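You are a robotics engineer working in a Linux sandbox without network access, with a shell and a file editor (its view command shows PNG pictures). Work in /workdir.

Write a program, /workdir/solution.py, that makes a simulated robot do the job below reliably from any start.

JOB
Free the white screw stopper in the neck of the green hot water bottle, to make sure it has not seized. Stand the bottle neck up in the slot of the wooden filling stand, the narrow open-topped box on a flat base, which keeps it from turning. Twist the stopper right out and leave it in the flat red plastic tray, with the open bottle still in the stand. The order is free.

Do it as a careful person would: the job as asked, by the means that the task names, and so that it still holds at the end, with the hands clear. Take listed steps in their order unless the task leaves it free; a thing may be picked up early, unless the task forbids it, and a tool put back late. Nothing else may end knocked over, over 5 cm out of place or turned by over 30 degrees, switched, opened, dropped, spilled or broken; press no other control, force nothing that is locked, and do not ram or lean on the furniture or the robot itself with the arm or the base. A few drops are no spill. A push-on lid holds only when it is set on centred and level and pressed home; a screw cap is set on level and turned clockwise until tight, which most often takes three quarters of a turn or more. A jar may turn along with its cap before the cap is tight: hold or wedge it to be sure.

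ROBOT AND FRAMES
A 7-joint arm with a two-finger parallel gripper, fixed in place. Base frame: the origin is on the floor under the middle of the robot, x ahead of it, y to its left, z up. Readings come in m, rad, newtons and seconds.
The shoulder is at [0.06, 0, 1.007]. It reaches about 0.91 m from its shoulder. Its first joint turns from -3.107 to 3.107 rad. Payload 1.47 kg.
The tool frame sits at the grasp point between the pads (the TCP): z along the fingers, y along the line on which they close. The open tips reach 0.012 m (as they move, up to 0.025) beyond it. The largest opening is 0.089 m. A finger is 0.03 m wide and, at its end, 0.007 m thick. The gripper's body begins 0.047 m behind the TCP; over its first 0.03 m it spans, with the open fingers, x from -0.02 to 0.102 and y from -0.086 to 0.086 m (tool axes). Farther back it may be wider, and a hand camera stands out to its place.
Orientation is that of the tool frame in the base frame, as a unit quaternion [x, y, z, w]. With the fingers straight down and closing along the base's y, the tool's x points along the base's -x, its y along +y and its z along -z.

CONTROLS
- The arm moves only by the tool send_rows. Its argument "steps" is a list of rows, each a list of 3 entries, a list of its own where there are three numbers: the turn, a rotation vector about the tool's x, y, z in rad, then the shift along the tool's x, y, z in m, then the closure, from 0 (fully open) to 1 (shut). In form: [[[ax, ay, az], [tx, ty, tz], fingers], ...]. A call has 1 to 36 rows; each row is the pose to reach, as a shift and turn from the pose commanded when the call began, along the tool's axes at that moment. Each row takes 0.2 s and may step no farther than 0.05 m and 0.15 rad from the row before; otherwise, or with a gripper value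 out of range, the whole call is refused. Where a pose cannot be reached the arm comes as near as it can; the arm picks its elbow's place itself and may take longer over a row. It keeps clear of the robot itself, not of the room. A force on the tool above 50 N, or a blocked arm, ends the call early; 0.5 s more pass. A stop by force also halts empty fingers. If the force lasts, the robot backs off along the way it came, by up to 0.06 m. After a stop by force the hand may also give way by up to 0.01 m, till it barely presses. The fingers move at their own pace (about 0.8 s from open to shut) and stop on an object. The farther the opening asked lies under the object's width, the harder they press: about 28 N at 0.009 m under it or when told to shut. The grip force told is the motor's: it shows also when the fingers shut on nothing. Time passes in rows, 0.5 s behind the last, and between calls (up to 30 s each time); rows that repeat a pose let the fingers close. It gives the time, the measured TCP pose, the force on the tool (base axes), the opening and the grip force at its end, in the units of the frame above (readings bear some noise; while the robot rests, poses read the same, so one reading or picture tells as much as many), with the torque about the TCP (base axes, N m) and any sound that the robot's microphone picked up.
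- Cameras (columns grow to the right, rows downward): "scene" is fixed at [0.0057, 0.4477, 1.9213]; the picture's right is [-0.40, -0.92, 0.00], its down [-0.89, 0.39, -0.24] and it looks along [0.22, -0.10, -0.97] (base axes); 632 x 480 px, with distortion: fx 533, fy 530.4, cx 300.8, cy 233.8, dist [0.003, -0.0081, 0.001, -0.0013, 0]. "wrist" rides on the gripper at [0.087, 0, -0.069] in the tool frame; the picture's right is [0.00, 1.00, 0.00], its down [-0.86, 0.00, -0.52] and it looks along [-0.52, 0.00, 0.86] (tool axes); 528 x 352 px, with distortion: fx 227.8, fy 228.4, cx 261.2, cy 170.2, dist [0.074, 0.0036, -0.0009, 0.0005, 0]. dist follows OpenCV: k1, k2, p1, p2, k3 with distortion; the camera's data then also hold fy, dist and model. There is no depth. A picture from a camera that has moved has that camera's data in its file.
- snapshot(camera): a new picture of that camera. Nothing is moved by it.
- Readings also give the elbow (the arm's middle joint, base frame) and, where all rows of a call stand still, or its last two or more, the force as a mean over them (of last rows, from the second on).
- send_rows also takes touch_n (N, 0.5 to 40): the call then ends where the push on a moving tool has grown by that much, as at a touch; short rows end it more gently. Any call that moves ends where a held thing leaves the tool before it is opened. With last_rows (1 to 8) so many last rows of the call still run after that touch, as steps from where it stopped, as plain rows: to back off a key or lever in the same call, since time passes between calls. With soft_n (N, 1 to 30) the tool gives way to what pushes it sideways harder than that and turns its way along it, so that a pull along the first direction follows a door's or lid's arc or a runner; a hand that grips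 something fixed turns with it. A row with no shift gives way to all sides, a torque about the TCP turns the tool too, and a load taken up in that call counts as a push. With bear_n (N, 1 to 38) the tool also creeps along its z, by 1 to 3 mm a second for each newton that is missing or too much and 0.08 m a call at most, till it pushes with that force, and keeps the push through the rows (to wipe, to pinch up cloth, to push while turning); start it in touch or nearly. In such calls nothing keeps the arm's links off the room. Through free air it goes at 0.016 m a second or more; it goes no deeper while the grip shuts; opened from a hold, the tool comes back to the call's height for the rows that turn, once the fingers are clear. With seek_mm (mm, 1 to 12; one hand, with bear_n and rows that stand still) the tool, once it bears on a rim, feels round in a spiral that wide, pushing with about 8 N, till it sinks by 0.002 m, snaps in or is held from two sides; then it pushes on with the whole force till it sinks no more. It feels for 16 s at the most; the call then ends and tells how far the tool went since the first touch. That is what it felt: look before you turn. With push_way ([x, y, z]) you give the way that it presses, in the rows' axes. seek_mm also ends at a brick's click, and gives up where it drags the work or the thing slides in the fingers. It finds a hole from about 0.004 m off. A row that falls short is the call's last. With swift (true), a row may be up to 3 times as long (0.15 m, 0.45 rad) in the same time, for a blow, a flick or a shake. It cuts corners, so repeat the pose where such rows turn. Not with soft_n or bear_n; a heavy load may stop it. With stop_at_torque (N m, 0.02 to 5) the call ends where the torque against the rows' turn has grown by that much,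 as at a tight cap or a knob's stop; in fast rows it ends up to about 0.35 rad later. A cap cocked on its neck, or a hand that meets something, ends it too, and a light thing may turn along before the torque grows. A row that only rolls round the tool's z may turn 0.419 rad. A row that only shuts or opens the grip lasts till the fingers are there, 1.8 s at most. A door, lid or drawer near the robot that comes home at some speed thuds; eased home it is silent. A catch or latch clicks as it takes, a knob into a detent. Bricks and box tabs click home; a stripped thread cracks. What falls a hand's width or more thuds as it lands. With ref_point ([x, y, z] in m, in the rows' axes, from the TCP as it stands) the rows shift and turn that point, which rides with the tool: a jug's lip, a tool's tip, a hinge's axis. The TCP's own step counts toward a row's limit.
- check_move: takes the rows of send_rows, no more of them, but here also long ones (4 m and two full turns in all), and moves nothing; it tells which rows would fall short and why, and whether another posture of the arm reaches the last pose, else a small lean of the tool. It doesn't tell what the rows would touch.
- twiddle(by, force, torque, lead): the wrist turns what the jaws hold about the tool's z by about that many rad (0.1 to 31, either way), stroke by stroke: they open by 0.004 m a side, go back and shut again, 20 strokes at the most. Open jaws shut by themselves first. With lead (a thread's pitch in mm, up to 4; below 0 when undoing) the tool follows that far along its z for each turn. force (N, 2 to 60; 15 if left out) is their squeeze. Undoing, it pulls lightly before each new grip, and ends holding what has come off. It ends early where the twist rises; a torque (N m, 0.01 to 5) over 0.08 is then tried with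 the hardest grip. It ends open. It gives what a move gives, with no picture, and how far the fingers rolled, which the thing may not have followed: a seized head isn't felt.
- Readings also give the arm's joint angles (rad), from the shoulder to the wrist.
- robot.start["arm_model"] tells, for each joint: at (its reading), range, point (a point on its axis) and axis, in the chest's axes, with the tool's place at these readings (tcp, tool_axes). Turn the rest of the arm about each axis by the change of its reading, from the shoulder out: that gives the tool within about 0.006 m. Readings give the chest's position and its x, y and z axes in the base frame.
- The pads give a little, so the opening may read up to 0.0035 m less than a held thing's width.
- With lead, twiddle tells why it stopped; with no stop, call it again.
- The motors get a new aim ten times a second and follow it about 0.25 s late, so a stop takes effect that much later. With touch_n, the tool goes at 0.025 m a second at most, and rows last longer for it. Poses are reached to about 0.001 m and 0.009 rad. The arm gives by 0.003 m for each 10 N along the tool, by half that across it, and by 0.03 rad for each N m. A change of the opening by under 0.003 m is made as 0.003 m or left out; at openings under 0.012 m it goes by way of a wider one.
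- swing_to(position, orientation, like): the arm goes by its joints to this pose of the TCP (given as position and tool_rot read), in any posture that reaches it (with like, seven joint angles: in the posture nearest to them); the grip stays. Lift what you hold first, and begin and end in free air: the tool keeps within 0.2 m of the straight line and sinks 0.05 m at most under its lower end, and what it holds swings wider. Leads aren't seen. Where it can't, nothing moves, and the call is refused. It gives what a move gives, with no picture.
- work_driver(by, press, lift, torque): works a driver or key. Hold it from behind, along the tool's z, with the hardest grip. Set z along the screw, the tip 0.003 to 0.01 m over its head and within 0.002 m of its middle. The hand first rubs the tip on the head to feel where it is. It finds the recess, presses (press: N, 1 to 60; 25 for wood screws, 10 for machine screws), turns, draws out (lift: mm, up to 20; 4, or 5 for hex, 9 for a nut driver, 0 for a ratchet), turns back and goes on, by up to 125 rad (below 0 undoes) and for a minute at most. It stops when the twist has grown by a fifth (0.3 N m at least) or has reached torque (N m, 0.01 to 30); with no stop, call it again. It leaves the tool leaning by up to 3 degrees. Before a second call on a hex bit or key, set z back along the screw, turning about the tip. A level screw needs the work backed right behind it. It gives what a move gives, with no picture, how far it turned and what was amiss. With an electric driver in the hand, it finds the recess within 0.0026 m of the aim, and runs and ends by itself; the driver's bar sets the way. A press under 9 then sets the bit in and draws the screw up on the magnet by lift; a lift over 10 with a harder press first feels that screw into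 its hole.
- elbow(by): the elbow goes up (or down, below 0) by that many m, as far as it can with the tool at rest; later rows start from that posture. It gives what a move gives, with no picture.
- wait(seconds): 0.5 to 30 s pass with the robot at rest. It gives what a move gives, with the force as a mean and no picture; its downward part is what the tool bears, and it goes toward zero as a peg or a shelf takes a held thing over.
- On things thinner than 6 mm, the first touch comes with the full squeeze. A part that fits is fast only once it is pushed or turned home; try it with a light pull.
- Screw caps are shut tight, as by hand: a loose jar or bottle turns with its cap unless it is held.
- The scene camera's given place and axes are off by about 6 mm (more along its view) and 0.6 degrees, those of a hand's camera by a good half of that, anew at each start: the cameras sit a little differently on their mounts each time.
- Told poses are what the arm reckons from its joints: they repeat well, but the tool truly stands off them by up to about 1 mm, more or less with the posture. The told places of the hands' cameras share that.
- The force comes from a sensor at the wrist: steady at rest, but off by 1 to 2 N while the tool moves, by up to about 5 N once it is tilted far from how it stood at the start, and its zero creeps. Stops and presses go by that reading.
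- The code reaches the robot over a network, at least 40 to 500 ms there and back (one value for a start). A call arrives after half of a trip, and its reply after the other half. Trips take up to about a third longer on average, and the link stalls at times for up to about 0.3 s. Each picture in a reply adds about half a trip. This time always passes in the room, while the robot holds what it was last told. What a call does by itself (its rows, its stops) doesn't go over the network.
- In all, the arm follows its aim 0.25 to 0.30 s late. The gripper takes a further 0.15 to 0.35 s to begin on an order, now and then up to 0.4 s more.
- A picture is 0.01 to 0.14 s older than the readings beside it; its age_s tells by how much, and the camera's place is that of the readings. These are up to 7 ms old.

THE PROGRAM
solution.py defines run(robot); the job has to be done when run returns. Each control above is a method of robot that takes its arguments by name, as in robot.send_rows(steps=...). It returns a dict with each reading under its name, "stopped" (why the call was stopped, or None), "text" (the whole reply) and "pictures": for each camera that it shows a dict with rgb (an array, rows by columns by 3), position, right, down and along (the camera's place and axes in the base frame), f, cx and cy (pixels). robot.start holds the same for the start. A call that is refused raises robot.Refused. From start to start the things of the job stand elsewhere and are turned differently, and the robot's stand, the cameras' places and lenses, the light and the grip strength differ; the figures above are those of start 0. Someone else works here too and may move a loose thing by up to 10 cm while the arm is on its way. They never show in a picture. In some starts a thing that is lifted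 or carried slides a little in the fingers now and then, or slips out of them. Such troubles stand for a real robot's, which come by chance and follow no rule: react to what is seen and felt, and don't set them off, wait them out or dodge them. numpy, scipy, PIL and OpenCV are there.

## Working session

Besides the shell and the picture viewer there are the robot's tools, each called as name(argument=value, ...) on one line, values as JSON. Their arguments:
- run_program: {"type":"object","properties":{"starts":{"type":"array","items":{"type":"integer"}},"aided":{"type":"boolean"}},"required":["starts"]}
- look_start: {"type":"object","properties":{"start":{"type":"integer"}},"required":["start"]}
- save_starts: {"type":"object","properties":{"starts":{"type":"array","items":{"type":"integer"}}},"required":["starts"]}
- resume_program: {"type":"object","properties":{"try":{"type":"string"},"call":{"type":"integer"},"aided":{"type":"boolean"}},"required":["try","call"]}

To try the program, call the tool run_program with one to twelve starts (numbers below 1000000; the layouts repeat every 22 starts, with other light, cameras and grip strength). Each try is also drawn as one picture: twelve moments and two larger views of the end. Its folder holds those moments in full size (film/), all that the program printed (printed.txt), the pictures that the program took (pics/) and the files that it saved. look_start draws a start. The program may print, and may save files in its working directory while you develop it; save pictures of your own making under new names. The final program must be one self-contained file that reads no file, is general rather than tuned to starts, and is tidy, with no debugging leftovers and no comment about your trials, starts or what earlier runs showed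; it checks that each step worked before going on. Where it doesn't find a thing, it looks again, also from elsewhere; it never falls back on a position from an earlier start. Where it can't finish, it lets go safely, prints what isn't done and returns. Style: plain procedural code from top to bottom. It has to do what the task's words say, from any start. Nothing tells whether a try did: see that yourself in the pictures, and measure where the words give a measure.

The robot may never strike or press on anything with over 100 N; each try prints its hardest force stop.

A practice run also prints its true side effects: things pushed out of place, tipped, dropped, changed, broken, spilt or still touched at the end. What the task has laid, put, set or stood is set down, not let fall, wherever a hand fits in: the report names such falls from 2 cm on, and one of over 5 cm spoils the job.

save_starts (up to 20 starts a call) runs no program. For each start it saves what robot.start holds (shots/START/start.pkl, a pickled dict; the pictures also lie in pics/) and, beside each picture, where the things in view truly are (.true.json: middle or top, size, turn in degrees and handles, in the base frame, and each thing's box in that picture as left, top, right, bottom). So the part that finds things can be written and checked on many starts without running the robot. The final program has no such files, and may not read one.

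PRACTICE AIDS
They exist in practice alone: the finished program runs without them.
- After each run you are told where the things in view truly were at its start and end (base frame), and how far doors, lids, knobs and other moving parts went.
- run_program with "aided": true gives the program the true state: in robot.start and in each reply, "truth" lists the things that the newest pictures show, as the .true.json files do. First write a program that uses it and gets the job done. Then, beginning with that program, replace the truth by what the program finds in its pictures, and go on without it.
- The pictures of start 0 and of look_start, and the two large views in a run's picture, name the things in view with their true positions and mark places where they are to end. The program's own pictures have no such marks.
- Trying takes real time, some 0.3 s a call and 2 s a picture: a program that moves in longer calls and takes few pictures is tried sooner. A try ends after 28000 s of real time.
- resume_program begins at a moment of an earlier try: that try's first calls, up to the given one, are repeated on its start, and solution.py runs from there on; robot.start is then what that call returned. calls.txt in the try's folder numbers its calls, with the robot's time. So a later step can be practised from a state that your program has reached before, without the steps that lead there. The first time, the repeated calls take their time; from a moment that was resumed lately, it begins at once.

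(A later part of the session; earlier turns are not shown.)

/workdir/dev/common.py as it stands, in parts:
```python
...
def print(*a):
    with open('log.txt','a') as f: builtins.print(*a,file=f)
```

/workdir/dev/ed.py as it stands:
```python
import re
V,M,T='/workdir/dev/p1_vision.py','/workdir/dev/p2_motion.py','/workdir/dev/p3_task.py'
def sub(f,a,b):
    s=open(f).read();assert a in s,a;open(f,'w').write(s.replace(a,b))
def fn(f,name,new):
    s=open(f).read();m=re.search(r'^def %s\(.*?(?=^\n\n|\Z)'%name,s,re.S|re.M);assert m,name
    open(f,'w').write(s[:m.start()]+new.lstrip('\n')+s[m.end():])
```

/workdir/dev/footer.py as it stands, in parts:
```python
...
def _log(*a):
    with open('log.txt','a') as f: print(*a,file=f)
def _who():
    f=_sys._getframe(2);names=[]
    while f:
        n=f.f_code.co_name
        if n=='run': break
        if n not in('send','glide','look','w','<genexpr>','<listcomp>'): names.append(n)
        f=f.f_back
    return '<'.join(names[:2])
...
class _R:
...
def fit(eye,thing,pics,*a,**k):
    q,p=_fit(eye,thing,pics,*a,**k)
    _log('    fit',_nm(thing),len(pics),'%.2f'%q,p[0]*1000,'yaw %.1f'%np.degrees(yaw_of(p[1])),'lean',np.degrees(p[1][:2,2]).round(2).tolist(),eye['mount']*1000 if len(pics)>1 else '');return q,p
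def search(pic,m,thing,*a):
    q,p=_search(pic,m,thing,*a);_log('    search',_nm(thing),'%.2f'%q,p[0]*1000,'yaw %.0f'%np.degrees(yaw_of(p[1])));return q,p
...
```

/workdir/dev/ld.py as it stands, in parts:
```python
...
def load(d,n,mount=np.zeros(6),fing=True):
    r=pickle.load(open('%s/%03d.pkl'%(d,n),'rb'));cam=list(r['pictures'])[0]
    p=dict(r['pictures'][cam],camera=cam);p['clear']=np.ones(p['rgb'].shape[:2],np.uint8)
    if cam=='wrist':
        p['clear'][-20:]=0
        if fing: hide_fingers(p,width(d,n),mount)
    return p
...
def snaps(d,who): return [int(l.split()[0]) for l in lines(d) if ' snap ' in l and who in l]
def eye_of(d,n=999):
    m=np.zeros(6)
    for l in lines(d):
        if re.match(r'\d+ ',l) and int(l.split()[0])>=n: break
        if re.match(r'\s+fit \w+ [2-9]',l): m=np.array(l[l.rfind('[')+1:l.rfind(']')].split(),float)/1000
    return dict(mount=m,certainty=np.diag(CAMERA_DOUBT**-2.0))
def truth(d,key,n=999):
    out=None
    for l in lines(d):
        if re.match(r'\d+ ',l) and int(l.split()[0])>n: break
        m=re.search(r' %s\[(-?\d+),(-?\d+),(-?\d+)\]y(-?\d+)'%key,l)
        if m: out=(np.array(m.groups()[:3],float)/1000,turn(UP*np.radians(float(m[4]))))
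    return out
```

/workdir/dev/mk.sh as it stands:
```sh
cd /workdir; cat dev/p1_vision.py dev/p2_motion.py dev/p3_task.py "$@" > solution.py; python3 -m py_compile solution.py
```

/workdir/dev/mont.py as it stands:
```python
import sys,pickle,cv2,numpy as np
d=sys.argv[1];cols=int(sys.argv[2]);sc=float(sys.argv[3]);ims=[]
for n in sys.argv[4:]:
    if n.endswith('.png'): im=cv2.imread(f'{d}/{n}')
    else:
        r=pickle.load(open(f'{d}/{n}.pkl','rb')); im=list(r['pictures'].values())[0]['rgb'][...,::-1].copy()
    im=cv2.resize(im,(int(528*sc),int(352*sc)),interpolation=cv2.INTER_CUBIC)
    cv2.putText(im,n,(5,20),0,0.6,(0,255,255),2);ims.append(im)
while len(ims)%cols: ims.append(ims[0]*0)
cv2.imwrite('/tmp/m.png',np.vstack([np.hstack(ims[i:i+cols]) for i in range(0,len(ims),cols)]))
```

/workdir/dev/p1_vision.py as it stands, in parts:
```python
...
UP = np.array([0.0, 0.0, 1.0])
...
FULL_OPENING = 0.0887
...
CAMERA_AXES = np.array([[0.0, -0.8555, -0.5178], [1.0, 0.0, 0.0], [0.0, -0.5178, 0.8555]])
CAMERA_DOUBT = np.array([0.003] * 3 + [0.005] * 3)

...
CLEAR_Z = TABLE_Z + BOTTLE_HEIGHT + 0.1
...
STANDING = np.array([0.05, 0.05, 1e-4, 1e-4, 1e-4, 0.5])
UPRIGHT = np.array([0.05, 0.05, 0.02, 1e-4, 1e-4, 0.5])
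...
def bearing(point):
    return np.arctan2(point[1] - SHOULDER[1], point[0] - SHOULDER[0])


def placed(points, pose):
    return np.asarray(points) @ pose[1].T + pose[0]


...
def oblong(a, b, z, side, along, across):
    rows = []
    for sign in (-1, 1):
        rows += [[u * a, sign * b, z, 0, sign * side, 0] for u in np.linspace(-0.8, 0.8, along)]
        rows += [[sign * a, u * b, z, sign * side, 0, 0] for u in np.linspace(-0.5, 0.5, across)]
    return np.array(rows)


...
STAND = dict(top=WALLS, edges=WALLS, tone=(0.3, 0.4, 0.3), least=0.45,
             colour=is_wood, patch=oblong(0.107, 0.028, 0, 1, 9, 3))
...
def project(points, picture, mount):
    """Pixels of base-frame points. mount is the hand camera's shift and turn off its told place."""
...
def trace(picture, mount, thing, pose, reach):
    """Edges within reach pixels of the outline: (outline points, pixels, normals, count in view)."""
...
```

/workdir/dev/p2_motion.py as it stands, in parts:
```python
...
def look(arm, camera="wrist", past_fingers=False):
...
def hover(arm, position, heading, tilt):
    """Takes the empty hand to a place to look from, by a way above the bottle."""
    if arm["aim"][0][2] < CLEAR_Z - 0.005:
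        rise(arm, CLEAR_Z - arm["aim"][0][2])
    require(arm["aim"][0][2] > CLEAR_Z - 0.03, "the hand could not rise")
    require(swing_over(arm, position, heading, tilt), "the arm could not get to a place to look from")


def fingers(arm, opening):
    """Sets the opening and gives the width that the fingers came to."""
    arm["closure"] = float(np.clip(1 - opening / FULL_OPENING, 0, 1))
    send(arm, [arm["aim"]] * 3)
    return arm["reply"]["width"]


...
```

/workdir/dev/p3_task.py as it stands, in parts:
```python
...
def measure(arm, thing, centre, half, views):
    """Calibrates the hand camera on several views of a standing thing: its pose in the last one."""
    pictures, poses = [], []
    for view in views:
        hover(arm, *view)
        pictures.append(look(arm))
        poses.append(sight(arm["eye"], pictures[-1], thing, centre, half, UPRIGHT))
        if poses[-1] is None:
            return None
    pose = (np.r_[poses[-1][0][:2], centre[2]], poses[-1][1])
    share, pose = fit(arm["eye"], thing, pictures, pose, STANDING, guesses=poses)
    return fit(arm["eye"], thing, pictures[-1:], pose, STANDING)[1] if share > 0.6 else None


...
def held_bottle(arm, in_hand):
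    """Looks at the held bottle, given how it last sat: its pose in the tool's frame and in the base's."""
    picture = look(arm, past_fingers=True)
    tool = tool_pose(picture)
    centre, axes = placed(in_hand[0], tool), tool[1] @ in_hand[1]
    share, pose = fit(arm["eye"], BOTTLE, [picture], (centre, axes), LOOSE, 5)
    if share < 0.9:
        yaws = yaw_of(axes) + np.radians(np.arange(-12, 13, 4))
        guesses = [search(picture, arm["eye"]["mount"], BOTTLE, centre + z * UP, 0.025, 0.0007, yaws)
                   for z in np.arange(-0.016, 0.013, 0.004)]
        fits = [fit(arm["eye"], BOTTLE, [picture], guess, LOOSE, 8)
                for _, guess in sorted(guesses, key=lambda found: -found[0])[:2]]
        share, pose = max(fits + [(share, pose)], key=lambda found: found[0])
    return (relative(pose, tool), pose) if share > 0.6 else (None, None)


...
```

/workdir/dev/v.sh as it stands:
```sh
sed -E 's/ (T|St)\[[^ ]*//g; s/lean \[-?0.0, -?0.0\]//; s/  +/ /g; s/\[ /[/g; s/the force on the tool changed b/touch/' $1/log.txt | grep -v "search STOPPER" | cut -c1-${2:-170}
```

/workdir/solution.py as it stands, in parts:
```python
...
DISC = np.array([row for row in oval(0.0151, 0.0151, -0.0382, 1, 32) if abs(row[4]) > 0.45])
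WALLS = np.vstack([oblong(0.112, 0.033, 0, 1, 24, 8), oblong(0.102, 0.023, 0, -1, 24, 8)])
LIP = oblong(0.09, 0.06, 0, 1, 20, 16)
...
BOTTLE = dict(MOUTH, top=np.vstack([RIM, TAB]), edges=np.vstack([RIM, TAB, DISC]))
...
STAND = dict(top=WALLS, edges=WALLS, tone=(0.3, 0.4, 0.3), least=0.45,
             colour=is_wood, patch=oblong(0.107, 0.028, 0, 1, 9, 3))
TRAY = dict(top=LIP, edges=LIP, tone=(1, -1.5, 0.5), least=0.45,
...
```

View /tmp/m.png

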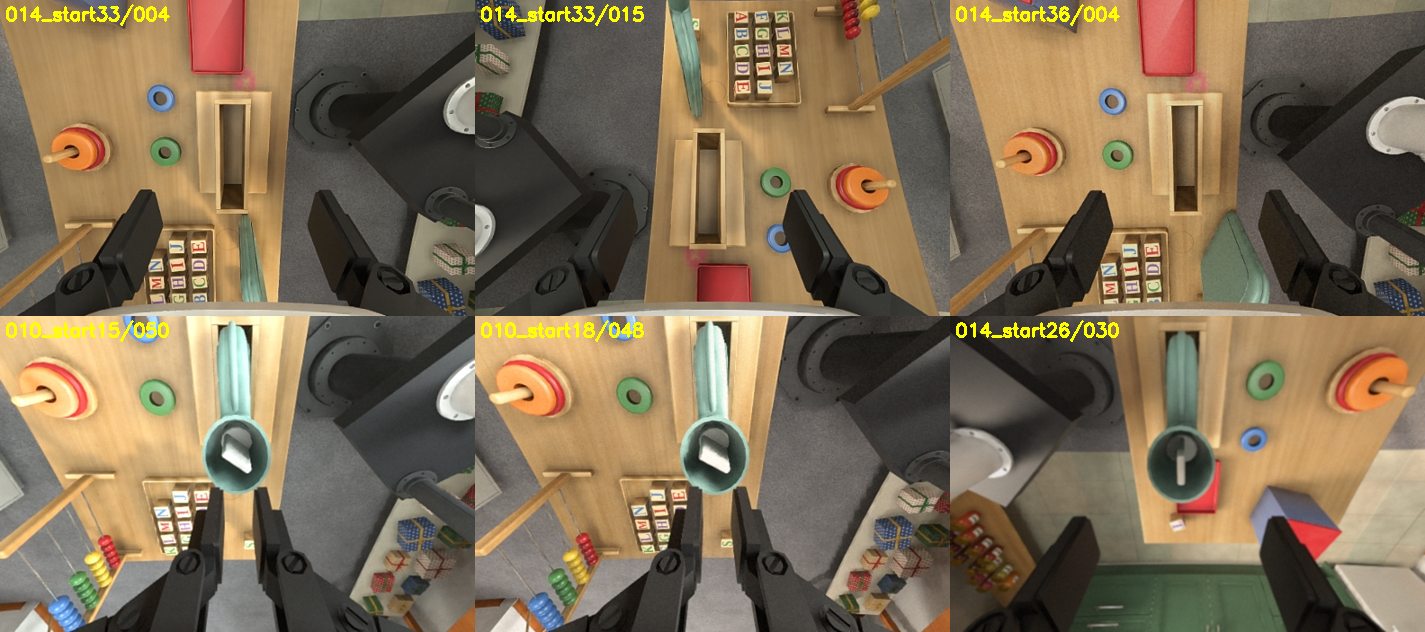

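```bash
cd /workdir && cat > /tmp/e.py <<'E'
import sys; sys.path.insert(0,'dev')
from ed import *
sub(V,'CAMERA_DOUBT = np.array([0.003] * 3 + [0.005] * 3)','CAMERA_DOUBT = np.array([0.003, 0.003, 0.008, 0.005, 0.005, 0.005])')
fn(M,'sight','''
def sight(eye, picture, thing, centre, half, freedom=STANDING, heights=(0.0,)):
    """The thing's pose, if the picture shows it within half of centre, at one of these heights over that."""
    if picture["camera"] == "scene":
        eye = dict(eye, mount=np.zeros(6))
    cell = max((picture["position"][2] - centre[2]) / picture["f"], half / 250)
    matches = [search(picture, eye["mount"], thing, centre + z * UP, half, cell) for z in heights]
    fits = [fit(eye, thing, [picture], guess, freedom) for score, guess in matches if score > thing["least"]]
    share, pose = max(fits, key=lambda found: found[0], default=(0, None))
    return pose if share > 0.6 else None
''')
sub(T,'thing, centre, half, UPRIGHT))','thing, centre, half, UPRIGHT, (-0.015, 0.0, 0.015)))')
sub(T,'centre + z * UP, 0.025, 0.0007, yaws)','centre + z * UP, 0.035, 0.0007, yaws)')
sub(T,'np.arange(-0.016, 0.013, 0.004)','np.arange(-0.016, 0.017, 0.004)')
E
python3 /tmp/e.py; cat > dev/drop.py <<'E'

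# ---- dev fault injection: let go part way through a chosen move
_getattr=_R.__getattr__
_done=[]
def _layout(s):
    b=[t for t in s.start['truth'] if t['name']=='hot water bottle'][0]
    return int(round(b['yaw']))
def _ga(s,n):
    inner=_getattr(s,n)
    def w(**k):
        for i,(who,f) in enumerate(FAULTS.get(_layout(s),[])):
            if n=='send_rows' and i not in _done and _who()==who and k['steps'][0][2]==1 and (who!='rise<unscrew' or abs(k['steps'][-1][1][2])>0.03):
                _done.append(i);_log('FAULT',who,f)
                inner(**dict(k,steps=k['steps'][:max(1,int(f*len(k['steps'])))]))
                z=[0,0,0]
                inner(steps=[[z,z,0.0 if 'tray' not in who and 'unscrew' not in who else 0.87]]*3);r=inner(steps=[[z,z,1]]*3)
                return dict(r,stopped='the held thing left the tool')
        return inner(**k)
    return w
_R.__getattr__=_ga
E
cat > dev/f1.py <<'E'
FAULTS={-88:[('travel<set_in_tray',0.2)],137:[('travel<set_in_tray',0.3)],121:[('travel<set_in_tray',0.45)],168:[('travel<set_in_tray',0.6)],113:[('travel<set_in_tray',0.95)],90:[('rise<unscrew',1.0)],
 -76:[('rise<stand_bottle',0.3)],87:[('rise<stand_bottle',0.5)],-45:[('travel<recheck_stand',0.5)],-66:[('travel<lower_into_slot',0.5)]}
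_run0=_run
def _survey(arm,p):
    fingers(arm,FULL_OPENING);arm['robot'].wait(seconds=3)
    for h in (-0.8,0.8):
        hover(arm,np.r_[p[:2],CLEAR_Z+0.05],bearing(p)+h,0.5);look(arm);look(arm,'scene')
    raise RuntimeError('end')
_send=send
def send(arm,poses,**k):
    ok=_send(arm,poses,**k)
    if arm['reply']['stopped']=='the held thing left the tool': _survey(arm,arm['aim'][0])
    return ok
E
sh dev/mk.sh dev/footer.py dev/drop.py dev/f1.py
```

```text
(no output)
```

run_program(starts=[44,45,46,47,48,49,50,51,52,53], aided=true)

```text
start 44: the program ran to its end; ended at 51 s after 29 calls; force stops 0; side effects: none; picture: runs/015_start44/film.png
truly, at the start (base frame, m): hot water bottle middle [0.082, 0.564, 0.878], turned -88.0 degrees; filling stand slot top [0.368, 0.368, 0.738], turned -45.0 degrees; hot water bottle stopper middle [0.082, 0.564, 1.011], turned -88.0 degrees; finished plaques tray middle [0.574, 0.212, 0.73], turned -45.0 degrees
truly, at the end (base frame, m): hot water bottle middle [0.082, 0.564, 0.878], turned -88.0 degrees; filling stand slot top [0.368, 0.368, 0.738], turned -45.0 degrees; hot water bottle stopper middle [0.082, 0.564, 1.011], turned -88.0 degrees; finished plaques tray middle [0.574, 0.212, 0.73], turned -45.0 degrees; letter block middle [0.0, 0.665, 0.74], turned -45.0 degrees; letter block middle [0.201, 0.661, 0.745], turned -45.0 degrees; letter block middle [0.162, 0.7, 0.745], turned -39.0 degrees; letter block middle [0.24, 0.622, 0.745], turned -42.0 degrees; letter block middle [0.123, 0.739, 0.745], turned -42.0 degrees
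nd = stand_bottle(arm, stand)
  File "solution.py", line 626, in stand_bottle
    require(bottle, "no standing bottle was found")
    ~~~~~~~^^^^^^^^^^^^^^^^^^^^^^^^^^^^^^^^^^^^^^^^
  File "solution.py", line 443, in require
    raise RuntimeError(trouble)
RuntimeError: no standing bottle was found

start 45: the program ran to its end; ended at 158 s after 78 calls; force stops 0; side effects: hottie/cap was dropped, not set down; hot water bottle stopper was let fall 9 cm into its place; picture: runs/015_start45/film.png
truly, at the start (base frame, m): hot water bottle middle [0.158, 0.587, 0.878], turned 137.0 degrees; filling stand slot top [0.403, 0.403, 0.738], turned -45.0 degrees; hot water bottle stopper middle [0.158, 0.587, 1.011], turned 137.0 degrees; finished plaques tray middle [0.609, 0.247, 0.73], turned -45.0 degrees
truly, at the end (base frame, m): hot water bottle middle [0.404, 0.408, 0.896], turned 136.0 degrees; hot water bottle stopper middle [0.462, 0.356, 1.017], turned 128.0 degrees; finished plaques tray middle [0.609, 0.247, 0.73], turned -45.0 degrees; filling stand middle [0.403, 0.403, 0.794], turned -45.0 degrees
ion.py", line 803, in send
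    if arm['reply']['stopped']=='the held thing left the tool': _survey(arm,arm['aim'][0])
                                                                ~~~~~~~^^^^^^^^^^^^^^^^^^^
  File "solution.py", line 799, in _survey
    raise RuntimeError('end')
RuntimeError: end

start 46: the program ran to its end; ended at 67 s after 29 calls; force stops 0; side effects: none; picture: runs/015_start46/film.png
truly, at the start (base frame, m): hot water bottle middle [0.16, 0.62, 0.878], turned 121.0 degrees; filling stand slot top [0.368, 0.439, 0.738], turned -45.0 degrees; hot water bottle stopper middle [0.16, 0.62, 1.011], turned 121.0 degrees; finished plaques tray middle [0.573, 0.282, 0.73], turned -45.0 degrees
truly, at the end (base frame, m): hot water bottle middle [0.16, 0.62, 0.878], turned 121.0 degrees; filling stand slot top [0.368, 0.439, 0.738], turned -45.0 degrees; hot water bottle stopper middle [0.16, 0.62, 1.011], turned 121.0 degrees; finished plaques tray middle [0.573, 0.282, 0.73], turned -45.0 degrees; letter block middle [0.24, 0.693, 0.745], turned -42.0 degrees; letter block middle [0.201, 0.732, 0.745], turned -45.0 degrees; letter block middle [0.162, 0.771, 0.745], turned -39.0 degrees; letter block middle [0.281, 0.734, 0.745], turned -45.0 degrees; letter block middle [0.242, 0.773, 0.745], turned -39.0 degrees; letter block middle [0.203, 0.812, 0.745], turned -42.0 degrees; letter block middle [0.123, 0.81, 0.745], turned -42.0 degrees
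nd = stand_bottle(arm, stand)
  File "solution.py", line 626, in stand_bottle
    require(bottle, "no standing bottle was found")
    ~~~~~~~^^^^^^^^^^^^^^^^^^^^^^^^^^^^^^^^^^^^^^^^
  File "solution.py", line 443, in require
    raise RuntimeError(trouble)
RuntimeError: no standing bottle was found

start 47: the program ran to its end; ended at 140 s after 72 calls; force stops 0; side effects: hottie/cap was dropped, not set down; picture: runs/015_start47/film.png
truly, at the start (base frame, m): hot water bottle middle [0.127, 0.559, 0.878], turned 168.0 degrees; hot water bottle stopper middle [0.127, 0.559, 1.011], turned 168.0 degrees; finished plaques tray middle [0.573, 0.282, 0.73], turned -45.0 degrees
truly, at the end (base frame, m): hot water bottle middle [0.366, 0.437, 0.896], turned 137.0 degrees; hot water bottle stopper middle [0.605, 0.243, 0.735], turned -117.0 degrees; finished plaques tray middle [0.574, 0.282, 0.73], turned -45.0 degrees
truly, parts that move: pop-up box lid turns from 0 (shut) to 100 (open) degrees: 0.2 at the start, 0.2 to 0.2 on the way, 0.2 at the end
ion.py", line 803, in send
    if arm['reply']['stopped']=='the held thing left the tool': _survey(arm,arm['aim'][0])
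                                                                ~~~~~~~^^^^^^^^^^^^^^^^^^^
  File "solution.py", line 799, in _survey
    raise RuntimeError('end')
RuntimeError: end

start 48: the program ran to its end; ended at 147 s after 74 calls; force stops 0; side effects: hottie/cap was dropped, not set down; hot water bottle stopper was let fall 31 cm into its place; picture: runs/015_start48/film.png
truly, at the start (base frame, m): hot water bottle middle [0.084, 0.606, 0.878], turned 113.0 degrees; hot water bottle stopper middle [0.084, 0.606, 1.011], turned 113.0 degrees; finished plaques tray middle [0.503, 0.282, 0.73], turned -45.0 degrees
truly, at the end (base frame, m): hot water bottle middle [0.297, 0.437, 0.896], turned 138.0 degrees; hot water bottle stopper middle [0.5, 0.316, 0.735], turned 139.0 degrees; finished plaques tray middle [0.503, 0.283, 0.73], turned -45.0 degrees; pop-up box lid middle [0.728, 0.403, 0.845], turned to 0.2 degrees (shut 0.0, open 100.0)
truly, parts that move: pop-up box lid turns from 0 (shut) to 100 (open) degrees: 0.2 at the start, 0.2 to 0.2 on the way, 0.2 at the end
ion.py", line 803, in send
    if arm['reply']['stopped']=='the held thing left the tool': _survey(arm,arm['aim'][0])
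                                                                ~~~~~~~^^^^^^^^^^^^^^^^^^^
  File "solution.py", line 799, in _survey
    raise RuntimeError('end')
RuntimeError: end

start 49: the program ran to its end; ended at 144 s after 70 calls; force stops 0; side effects: hottie/cap was dropped, not set down; hot water bottle stopper was let fall 8 cm into its place; picture: runs/015_start49/film.png
truly, at the start (base frame, m): hot water bottle middle [0.172, 0.465, 0.878], turned 90.0 degrees; filling stand slot top [0.403, 0.333, 0.738], turned -45.0 degrees; hot water bottle stopper middle [0.172, 0.465, 1.011], turned 90.0 degrees; finished plaques tray middle [0.609, 0.176, 0.73], turned -45.0 degrees
truly, at the end (base frame, m): hot water bottle middle [0.399, 0.328, 0.896], turned 135.0 degrees; hot water bottle stopper middle [0.399, 0.328, 1.033], turned -172.0 degrees; finished plaques tray middle [0.609, 0.176, 0.73], turned -45.0 degrees; filling stand middle [0.403, 0.332, 0.794], turned -45.0 degrees
ion.py", line 803, in send
    if arm['reply']['stopped']=='the held thing left the tool': _survey(arm,arm['aim'][0])
                                                                ~~~~~~~^^^^^^^^^^^^^^^^^^^
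  File "solution.py", line 799, in _survey
    raise RuntimeError('end')
RuntimeError: end

start 50: the program ran to its end; ended at 52 s after 27 calls; force stops 0; side effects: none; picture: runs/015_start50/film.png
truly, at the start (base frame, m): hot water bottle middle [0.05, 0.605, 0.878], turned -76.0 degrees; filling stand slot top [0.297, 0.438, 0.738], turned -45.0 degrees; hot water bottle stopper middle [0.05, 0.605, 1.011], turned -76.0 degrees; finished plaques tray middle [0.503, 0.282, 0.73], turned -45.0 degrees
truly, at the end (base frame, m): hot water bottle middle [0.05, 0.603, 0.878], turned -76.0 degrees; filling stand slot top [0.297, 0.438, 0.738], turned -45.0 degrees; hot water bottle stopper middle [0.05, 0.603, 1.011], turned -76.0 degrees; finished plaques tray middle [0.503, 0.282, 0.73], turned -45.0 degrees
ion.py", line 803, in send
    if arm['reply']['stopped']=='the held thing left the tool': _survey(arm,arm['aim'][0])
                                                                ~~~~~~~^^^^^^^^^^^^^^^^^^^
  File "solution.py", line 799, in _survey
    raise RuntimeError('end')
RuntimeError: end

start 51: the program ran to its end; ended at 53 s after 29 calls; force stops 0; side effects: none; picture: runs/015_start51/film.png
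truly, at the start (base frame, m): hot water bottle middle [0.174, 0.543, 0.878], turned 87.0 degrees; filling stand slot top [0.438, 0.368, 0.738], turned -45.0 degrees; hot water bottle stopper middle [0.174, 0.543, 1.011], turned 87.0 degrees; finished plaques tray middle [0.644, 0.211, 0.73], turned -45.0 degrees
truly, at the end (base frame, m): hot water bottle middle [0.175, 0.542, 0.878], turned 87.0 degrees; filling stand slot top [0.438, 0.368, 0.738], turned -45.0 degrees; hot water bottle stopper middle [0.175, 0.542, 1.011], turned 87.0 degrees; finished plaques tray middle [0.644, 0.211, 0.73], turned -45.0 degrees
ion.py", line 803, in send
    if arm['reply']['stopped']=='the held thing left the tool': _survey(arm,arm['aim'][0])
                                                                ~~~~~~~^^^^^^^^^^^^^^^^^^^
  File "solution.py", line 799, in _survey
    raise RuntimeError('end')
RuntimeError: end

start 52: the program ran to its end; ended at 51 s after 27 calls; force stops 0; side effects: hottie on the floor; hottie/cap on the floor; picture: runs/015_start52/film.png
truly, at the start (base frame, m): hot water bottle middle [0.174, 0.53, 0.878], turned -45.0 degrees; filling stand slot top [0.438, 0.368, 0.738], turned -45.0 degrees; hot water bottle stopper middle [0.174, 0.53, 1.011], turned -45.0 degrees; finished plaques tray middle [0.644, 0.212, 0.73], turned -45.0 degrees
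truly, at the end (base frame, m): hot water bottle middle [0.292, -0.026, 0.049], turned 143.0 degrees; filling stand slot top [0.438, 0.368, 0.738], turned -45.0 degrees; finished plaques tray middle [0.644, 0.212, 0.73], turned -45.0 degrees
ion.py", line 803, in send
    if arm['reply']['stopped']=='the held thing left the tool': _survey(arm,arm['aim'][0])
                                                                ~~~~~~~^^^^^^^^^^^^^^^^^^^
  File "solution.py", line 799, in _survey
    raise RuntimeError('end')
RuntimeError: end

start 53: the program ran to its end; ended at 58 s after 32 calls; force stops 0; side effects: none; picture: runs/015_start53/film.png
truly, at the start (base frame, m): hot water bottle middle [0.218, 0.467, 0.878], turned -66.0 degrees; filling stand slot top [0.474, 0.333, 0.738], turned -45.0 degrees; hot water bottle stopper middle [0.218, 0.467, 1.011], turned -66.0 degrees; finished plaques tray middle [0.68, 0.176, 0.73], turned -45.0 degrees
truly, at the end (base frame, m): hot water bottle middle [0.218, 0.467, 0.878], turned -66.0 degrees; filling stand slot top [0.474, 0.333, 0.738], turned -45.0 degrees; hot water bottle stopper middle [0.218, 0.467, 1.011], turned -66.0 degrees; finished plaques tray middle [0.68, 0.176, 0.73], turned -45.0 degrees; letter block middle [0.346, 0.587, 0.745], turned -42.0 degrees; letter block middle [0.307, 0.626, 0.745], turned -45.0 degrees
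nd = stand_bottle(arm, stand)
  File "solution.py", line 626, in stand_bottle
    require(bottle, "no standing bottle was found")
    ~~~~~~~^^^^^^^^^^^^^^^^^^^^^^^^^^^^^^^^^^^^^^^^
  File "solution.py", line 443, in require
    raise RuntimeError(trouble)
RuntimeError: no standing bottle was found
```

```bash
cd /workdir && sh dev/v.sh runs/015_start44 170 | sed -E 's/ [BS]\[[^ ]*//g' | sed -n '7,50p' | cut -c1-120; for s in 46 53; do grep "fit STAND" runs/015_start$s/log.txt | cut -c1-130; done
```

```text
3 swing_over<hover t 9.1 [390.5 346.3 1135.8] F [-0.2 -0.3 0. ] w 0.0889 j3,7 0.209 1.744
4 snap wrist measure<find_stand
 search STAND 0.71 [365.6 362. 853. ] yaw 136
 search STAND 0.77 [365.6 362. 868. ] yaw 136
 search STAND 0.50 [372. 357.2 883. ] yaw 136
 fit STAND 1 0.91 [365.1 362. 854.7] yaw 135.2 
 fit STAND 1 0.95 [364.7 362.9 865.4] yaw 135.5 
 fit STAND 1 0.57 [369.7 358.3 877.2] yaw 135.6 
5 swing_over<hover t 15.0 [390.9 346.1 1136.2] F [-0.1 0.4 0. ] w 0.0889 j3,7 0.122 -1.902
6 snap wrist measure<find_stand
 search STAND 0.75 [365.8 372.9 853. ] yaw 136
 search STAND 0.79 [367.5 371.3 868. ] yaw 136
 search STAND 0.54 [370.8 369.6 883. ] yaw 136
 fit STAND 1 0.99 [365.2 374.1 856.9] yaw 135.3 
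 fit STAND 1 0.88 [367.6 371.3 867. ] yaw 135.4 
 fit STAND 1 0.88 [367.6 371.3 867.1] yaw 135.4 
 fit STAND 2 0.96 [365. 368.2 868. ] yaw 135.3 [-3.5 0.8 -11.8 -0.6 -2. 0.3]
 fit STAND 1 0.99 [365. 368.2 868. ] yaw 135.3 
7 snap scene places<stand_bottle
 search BOTTLE 0.54 [75.7 572.4 1036. ] yaw 88
 fit BOTTLE 1 0.86 [74.8 573.6 1036. ] yaw 90.6 
8 swing_over<hover t 20.4 [74.7 543.4 1135.8] F [0.2 0.1 -0.3] w 0.0889 j3,7 0.044 -0.105
9 snap wrist take_neck<stand_bottle
 search BOTTLE 0.52 [83.1 564.4 1036. ] yaw 104
 fit BOTTLE 1 0.51 [82.5 563.9 1036. ] yaw 101.8 
10 swing_over<hover t 22.6 [182.5 338.1 1267.4] F [-0.2 -0.1 -0.8] w 0.0889 j3,7 0.012 -0.017
11 snap wrist places<stand_bottle
 search BOTTLE 0.57 [73.9 569.7 1036. ] yaw 88
 fit BOTTLE 1 0.90 [74.8 570. 1036. ] yaw 90.9 
12 swing_over<hover t 25.8 [75. 540.4 1136.5] F [-0.1 0.3 -0.6] w 0.0889 j3,7 0.044 -0.131
13 snap wrist take_neck<stand_bottle
 search BOTTLE 0.53 [82.2 564.4 1036. ] yaw 104
 fit BOTTLE 1 0.53 [82.3 564.1 1036.1] yaw 101.6 
14 snap scene places<stand_bottle
 search BOTTLE 0.27 [75.7 572.4 1036. ] yaw 84
15 swing_over<hover t 30.0 [352.1 210.8 1267. ] F [0. -0.1 -1.1] w 0.0889 j3,7 0.0 -0.002
16 snap wrist places<stand_bottle
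 search BOTTLE 0.15 [142.2 485.6 1036. ] yaw 88
17 snap scene places<stand_bottle
 search BOTTLE 0.54 [75.7 572.4 1036. ] yaw 88
 fit BOTTLE 1 0.87 [74.8 573.6 1036. ] yaw 90.5 
18 swing_over<hover t 34.8 [73.9 544.8 1135.6] F [-0.3 0. -0.7] w 0.0889 j3,7 0.044 -0.098
19 snap wrist take_neck<stand_bottle
 search BOTTLE 0.52 [83.1 563.5 1036. ] yaw 104
    fit STAND 1 0.95 [361.6 439.1 868. ] yaw 135.0 lean [-0.0, -0.0] 
    fit STAND 1 0.91 [368.6 441.6 855.7] yaw 135.0 lean [0.0, -0.0] 
    fit STAND 1 0.82 [367.8 442.3 867.2] yaw 135.2 lean [0.0, -0.0] 
    fit STAND 1 0.62 [373.6 436.7 880.8] yaw 135.9 lean [0.0, -0.0] 
    fit STAND 1 0.98 [364.1 440.2 857.8] yaw 135.2 lean [-0.0, 0.0] 
    fit STAND 1 0.85 [366.6 437.6 867.8] yaw 135.2 lean [0.0, -0.0] 
    fit STAND 1 0.85 [366.6 437.6 867.8] yaw 135.2 lean [0.0, -0.0] 
    fit STAND 2 0.95 [368.3 438.9 868. ] yaw 135.1 lean [0.0, 0.0] [  1.3   1.  -11.1  -0.4   2.   -0.2]
    fit STAND 1 0.98 [368.3 438.9 868. ] yaw 135.2 lean [0.0, 0.0] 
    fit STAND 1 0.99 [467.3 323.7 868. ] yaw 134.8 lean [0.0, 0.0] 
    fit STAND 1 0.83 [476.9 336.2 852.1] yaw 134.9 lean [0.0, -0.0] 
    fit STAND 1 0.88 [476.4 336.8 865. ] yaw 135.3 lean [0.0, -0.0] 
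    fit STAND 1 0.68 [483.8 329.4 882. ] yaw 135.3 lean [0.0, -0.0] 
    fit STAND 1 0.99 [467.6 334.5 855.5] yaw 135.1 lean [0.0, -0.0] 
    fit STAND 1 0.81 [470.3 331.8 865.7] yaw 135.4 lean [0.0, -0.0] 
    fit STAND 1 0.81 [470.3 331.8 865.7] yaw 135.4 lean [0.0, -0.0] 
    fit STAND 2 0.91 [474.6 333.1 868. ] yaw 135.0 lean [0.0, -0.0] [  2.5   1.7 -13.4  -2.    3.6  -0.4]
    fit STAND 1 0.99 [474.5 333.  868. ] yaw 135.0 lean [0.0, -0.0] 
```

```bash
cd /workdir && sh dev/mk.sh && python3 - <<'E'
import pickle,glob
S=set()
for d in sorted(glob.glob('runs/01[04]_*')):
    r=pickle.load(open(d+'/004.pkl','rb')) if glob.glob(d+'/004.pkl') else None
    if r:
        for t in r['truth']:
            if 'stand' in t['name'] or 'bottle' in t['name'] or 'tray' in t['name']: S.add((t['name'],str(t.get('size'))))
print(sorted(S))
print([t for t in r['truth'] if 'stand' in t['name']])
E
cat > /tmp/t.py <<'E'
import sys; sys.path.insert(0,'dev')
from ld import *
import cv2
ims=[]
for d,n in (('runs/015_start44',6),('runs/015_start44',4),('runs/014_start26',6),('runs/014_start26',18),('runs/014_start35',6),('runs/014_start35',18)):
    St=truth(d,'St');p=load(d,n);
    u,v=np.meshgrid(np.arange(-0.14,0.14,0.0002),np.arange(-0.045,0.045,0.0006))
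    P=placed(np.dstack([u,v,0*u]),(np.r_[St[0][:2],0.868],St[1]))
    im=cv2.remap(p['rgb'],project(P,p,np.zeros(6)).astype(np.float32),None,cv2.INTER_CUBIC)[...,::-1].copy()
    for x in (-0.112,-0.102,0.102,0.112): im[60:90:2,int(round((x+0.14)/0.0002))]=(255,0,0)
    ims.append(im)
cv2.imwrite('/tmp/m.png',np.vstack(ims))
E
python3 /tmp/t.py
```

```text
[('filling stand', '[0.26, 0.18, 0.148]'), ('filling stand slot', '[0.204, 0.046]'), ('finished plaques tray', '[0.18, 0.12, 0.02]'), ('hot water bottle', '[0.19, 0.062, 0.316]'), ('hot water bottle stopper', '[0.031, 0.031, 0.058]')]
[{'name': 'filling stand slot', 'top': [0.403, 0.332, 0.738], 'size': [0.204, 0.046], 'yaw': -45.0}, {'name': 'filling stand', 'centre': [0.403, 0.332, 0.794], 'size': [0.26, 0.18, 0.148], 'yaw': -45.0, 'tilt': 0, 'foot_top_z': [0.72, 0.868]}]
```

View /tmp/m.png

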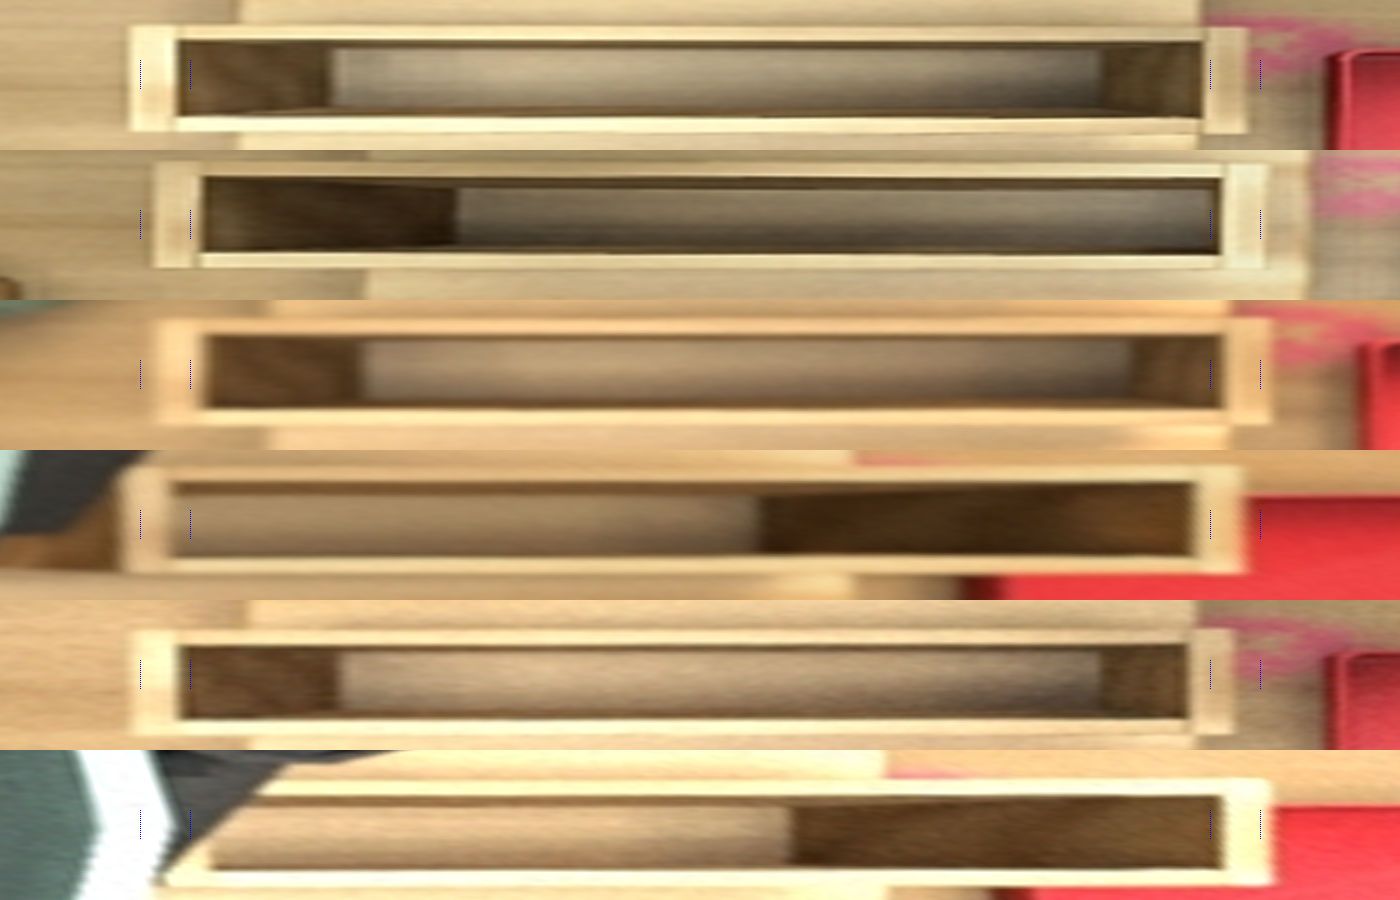

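```bash
cd /workdir && cat > /tmp/t.py <<'E'
import sys; sys.path.insert(0,'dev')
from ld import *
inner=oblong(0.102,0.023,0,-1,24,8)
TH=dict(STAND,edges=inner,top=inner)
W=np.vstack([oblong(0.111,0.031,0,1,24,8),inner])
R=[]
for d in sorted(glob.glob('runs/01[045]_*')):
    St=truth(d,'St')
    if St is None: continue
    for n in snaps(d,'measure<find_stand')[:2]:
        p=load(d,n);eye=eye_of(d,0)
        s,g=search(p,eye['mount'],TH,np.r_[St[0][:2],0.868],0.03,0.0015)
        q,g=fit(eye,TH,[p],g,STANDING)
        pts,pix,acr,_=trace(p,eye['mount'],dict(STAND,edges=W),g,2)
        e=np.sum((pix-project(placed(pts,g),p,eye['mount']))*acr,1)
        out=[]
        for ax,val,side in((0,0.111,1),(1,0.031,1),(0,0.102,-1),(1,0.023,-1)):
            v=[]
            for sg in(-1,1):
                m=np.abs(pts[:,ax]-sg*val)<1e-6
                dp=np.zeros(3);dp[ax]=sg*1e-3
                sc=np.sum((project(placed(pts+dp,g),p,eye['mount'])-project(placed(pts,g),p,eye['mount']))*acr,1)
                v.append(np.median((e/sc)[m]) if m.sum()>2 else np.nan)
            out.append(val*1000+np.mean(v))
        R.append(out)
np.set_printoptions(precision=2)
print(np.nanmedian(R,0),np.nanstd(R,0),len(R))
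E
python3 /tmp/t.py
```

```text
Traceback (most recent call last):
  File "/tmp/t.py", line 12, in <module>
    s,g=search(p,eye['mount'],TH,np.r_[St[0][:2],0.868],0.03,0.0015)
        ~~~~~~^^^^^^^^^^^^^^^^^^^^^^^^^^^^^^^^^^^^^^^^^^^^^^^^^^^^^^
  File "/workdir/solution.py", line 210, in search
    patch = stamp(thing["patch"][:, :3] @ axes.T, np.ones((1, 1)), cell, radius)
  File "/workdir/solution.py", line 194, in stamp
    np.add.at(template, (index[:, 1], index[:, 0]), values * share[:, None] / len(points))
    ~~~~~~~~~^^^^^^^^^^^^^^^^^^^^^^^^^^^^^^^^^^^^^^^^^^^^^^^^^^^^^^^^^^^^^^^^^^^^^^^^^^^^^
IndexError: index 141 is out of bounds for axis 1 with size 141
```

```bash
cd /workdir && sed -i 's/TH=dict(STAND,edges=inner,top=inner)/TH=dict(STAND,edges=inner,top=np.vstack([oblong(0.111,0.031,0,1,24,8),inner]))/' /tmp/t.py && python3 /tmp/t.py
```

```text
[110.85  31.19 101.95  22.91] [0.88 0.39 0.89 0.31] 68
```

```bash
cd /workdir && cat > /tmp/e.py <<'E'
import sys; sys.path.insert(0,'dev')
from ed import *
sub(V,'[0.003, 0.003, 0.008, 0.005','[0.003, 0.003, 0.004, 0.005')
sub(V,'oblong(0.112, 0.033, 0, 1, 24, 8)','oblong(0.1107, 0.0312, 0, 1, 24, 8)')
sub(V,'oblong(0.107, 0.028, 0, 1, 9, 3)','oblong(0.106, 0.027, 0, 1, 9, 3)')
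sub(T,'thing, centre, half, UPRIGHT, (-0.015, 0.0, 0.015)))','thing, centre, half, UPRIGHT))')
E
python3 /tmp/e.py; sh dev/mk.sh; cat > dev/o1.py <<'E'
import sys,time; sys.path.insert(0,'dev')
from ld import *
import solution as S
rec=[]
_f,_s=S.fit,S.search
def f(*a,**k): r=_f(*a,**k);rec.append('f%.2f'%r[0]);return r
def s(*a,**k): r=_s(*a,**k);rec.append('s%.2f'%r[0]);return r
S.fit,S.search=f,s
A=[];E=[];EB=[]
for d in sorted(glob.glob('runs/01[045]_*')):
    St=truth(d,'St')
    if St is None: continue
    eye=eye_of(d,0);c=np.r_[St[0][:2],0.868];rec.clear()
    pics=[load(d,n) for n in snaps(d,'measure<find_stand')[-2:]]
    poses=[sight(eye,p,STAND,c,0.12,UPRIGHT) for p in pics]
    q,pose=f(eye,STAND,pics,(np.r_[poses[-1][0][:2],0.868],poses[-1][1]),STANDING,guesses=poses)
    n=snaps(d,'take_neck')[0];B=truth(d,'B',n);cb=np.r_[B[0][:2],1.036];rec.append('|')
    b=sight(eye,load(d,n,eye['mount']),BOTTLE,cb,0.13,UPRIGHT,(-0.009,0,0.009))
    A.append(eye['mount']*1000);E.append((pose[0]-c)@St[1]*1000);EB.append((b[0]-cb)*1000)
    print(d[-2:],*rec,E[-1][:2],EB[-1])
print(np.mean(A,0),np.std(A,0),np.mean(E,0),np.std(E,0),np.mean(EB,0),np.std(EB,0))
E
python3 dev/o1.py
```

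```text
12 s0.79 f1.00 s0.79 f0.99 f1.00 | s0.57 s0.69 s0.64 f0.90 f0.90 f0.90 [-0.7 -1.7] [-0.4 -0.3 -0.5]
13 s0.74 f0.96 s0.80 f1.00 f0.98 | s0.58 s0.82 s0.60 f0.99 f0.99 f0.99 [-2.3  0.5] [-1.4  1.7  0.1]
14 s0.73 f1.00 s0.79 f1.00 f1.00 | s0.65 s0.86 s0.52 f0.99 f0.99 f0.99 [-0.  -1.8] [-1.6 -0.4 -1. ]
15 s0.83 f0.98 s0.73 f1.00 f0.99 | s0.62 s0.80 s0.53 f0.94 f0.94 f0.94 [ 0.4 -1. ] [-0.4 -0.5 -1.6]
16 s0.81 f1.00 s0.77 f0.99 f1.00 | s0.67 s0.76 s0.55 f0.92 f0.92 f0.92 [-1.   1.3] [-0.1  0.3 -2.2]
17 s0.80 f1.00 s0.81 f0.98 f0.99 | s0.63 s0.86 s0.57 f0.98 f0.98 f0.98 [-0.4  1.5] [ 1.8  0.8 -0.6]
18 s0.80 f0.97 s0.81 f1.00 f0.99 | s0.64 s0.77 s0.52 f0.92 f0.92 f0.92 [0.7 0.3] [ 1.5 -0.1 -1.8]
19 s0.79 f0.99 s0.79 f0.98 f0.99 | s0.64 s0.88 s0.56 f0.99 f0.99 f0.99 [-0.2 -1.7] [-1.8 -0.9 -0.5]
22 s0.83 f1.00 s0.82 f0.99 f1.00 | s0.64 s0.85 s0.53 f0.94 f0.94 f0.93 [ 0.3 -1.1] [ 0.   0.1 -0.7]
23 s0.77 f1.00 s0.67 f0.97 f0.98 | s0.59 s0.75 s0.65 f0.92 f0.92 f0.92 [-0.7  0.9] [-0.2  1.8 -0.5]
24 s0.81 f1.00 s0.79 f0.98 f0.99 | s0.60 s0.75 s0.58 f0.92 f0.92 f0.92 [-3.  1.] [-0.7  1.5 -0.3]
25 s0.81 f0.98 s0.83 f1.00 f0.99 | s0.61 s0.86 s0.58 f0.99 f0.99 f0.99 [-1.1  0.1] [-0.5 -0.6  0.1]
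26 s0.80 f0.99 s0.83 f0.99 f0.99 | s0.59 s0.84 s0.58 f0.99 f0.99 f0.99 [-1.6  0.5] [-1.8  1.  -0. ]
27 s0.77 f1.00 s0.75 f0.98 f0.99 | s0.61 s0.82 s0.60 f0.95 f0.95 f0.95 [1.  0.4] [ 1.3 -1.5 -0.3]
28 s0.79 f1.00 s0.81 f1.00 f1.00 | s0.60 s0.85 s0.53 f0.94 f0.94 f0.94 [ 0.5 -2. ] [-0.8 -2.1 -0.7]
29 s0.79 f1.00 s0.79 f1.00 f1.00 | s0.65 s0.85 s0.54 f0.97 f0.97 f0.97 [ 0.3 -1. ] [-1.2 -0.3 -0.8]
30 s0.77 f0.99 s0.76 f0.97 f0.98 | s0.53 s0.59 s0.64 f0.84 f0.84 f0.84 [2.4 0.7] [ 1.7 -1.4 -0.4]
31 s0.78 f1.00 s0.80 f0.99 f1.00 | s0.61 s0.87 s0.54 f1.00 f1.00 f1.00 [-1.7  1.1] [ 0.3  1.2 -0.6]
32 s0.81 f1.00 s0.67 f1.00 f1.00 | s0.64 s0.86 s0.48 f1.00 f1.00 f1.00 [ 0.3 -1.3] [-1.  -1.4 -1. ]
33 s0.60 f0.80 s0.66 f0.99 f0.96 | s0.56 s0.71 s0.57 f0.80 f0.80 f0.80 [ 2.1 -2.2] [ 2.  -2.  -1.4]
34 s0.70 f0.91 s0.79 f0.97 f0.94 | s0.52 s0.66 s0.60 f0.86 f0.86 f0.86 [-1.4 -2.9] [-2.4 -1.9  0.6]
35 s0.79 f1.00 s0.83 f1.00 f1.00 | s0.60 s0.72 s0.64 f0.87 f0.87 f0.87 [1.2 0.2] [ 0.9 -0.6 -1.1]
36 s0.68 f1.00 s0.71 f1.00 f1.00 | s0.62 s0.86 s0.54 f0.97 f0.97 f0.97 [-0.1 -1.3] [-1.   0.7 -1. ]
37 s0.77 f0.99 s0.81 f1.00 f0.99 | s0.58 s0.86 s0.66 f0.96 f0.96 f0.96 [0.8 1. ] [ 1.7 -1.2  0.7]
44 s0.85 f1.00 s0.86 f1.00 f1.00 | s0.63 s0.82 s0.55 f0.91 f0.91 f0.91 [-0.5 -1.9] [-1.3  0.1 -0.7]
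45 s0.76 f0.99 s0.81 f0.99 f1.00 | s0.60 s0.79 s0.58 f0.95 f0.95 f0.95 [-0.3  1.6] [ 1.5  1.5 -0.3]
46 s0.82 f1.00 s0.82 f0.99 f1.00 | s0.59 s0.75 s0.58 f0.92 f0.92 f0.92 [-1.1 -0. ] [-0.5  1.7 -0.6]
47 s0.83 f1.00 s0.82 f1.00 f1.00 | s0.61 s0.85 s0.51 f0.99 f0.99 f0.99 [ 0.5 -0.1] [-1.2 -0.2 -0.7]
48 s0.81 f1.00 s0.83 f1.00 f1.00 | s0.64 s0.88 s0.52 f1.00 f1.00 f1.00 [ 1.7 -1.1] [ 0.9 -0.4 -0.6]
49 s0.78 f0.98 s0.82 f0.98 f0.98 | s0.57 s0.86 s0.61 f0.99 f0.99 f0.99 [-1.2 -1.3] [-1.4 -1.  -0.3]
50 s0.80 f0.99 s0.84 f1.00 f1.00 | s0.61 s0.85 s0.55 f0.98 f0.98 f0.98 [-1.8 -0. ] [-1.3  1.3 -0.4]
51 s0.75 f0.98 s0.78 f0.99 f0.98 | s0.63 s0.84 s0.50 f0.96 f0.96 f0.96 [1.8 0.2] [ 1.2 -1.3 -0.6]
52 s0.80 f0.98 s0.84 f0.99 f0.98 | s0.62 s0.87 s0.54 f0.97 f0.97 f0.97 [-0.4 -0.6] [-1.5 -0.1 -0.4]
53 s0.82 f1.00 s0.84 f1.00 f1.00 | s0.59 s0.84 s0.56 f0.97 f0.97 f0.97 [-0.8  0.1] [ 0.2  1.2 -0.3]
[ 0.3 -0.3 -1.3 -1.3  1.2 -0. ] [2.  1.7 4.1 2.7 3.1 0.3] [-0.2 -0.3 -0. ] [1.2 1.2 0. ] [-0.2 -0.1 -0.6] [1.2 1.1 0.6]
```

```bash
cd /workdir && L=""; for s in 45 47 48; do for f in $(ls runs/015_start$s/*.pkl | tail -4 | head -3); do L="$L ${f%.pkl}"; done; done; python3 dev/mont.py . 3 0.9 $L
```

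```text
(no output)
```

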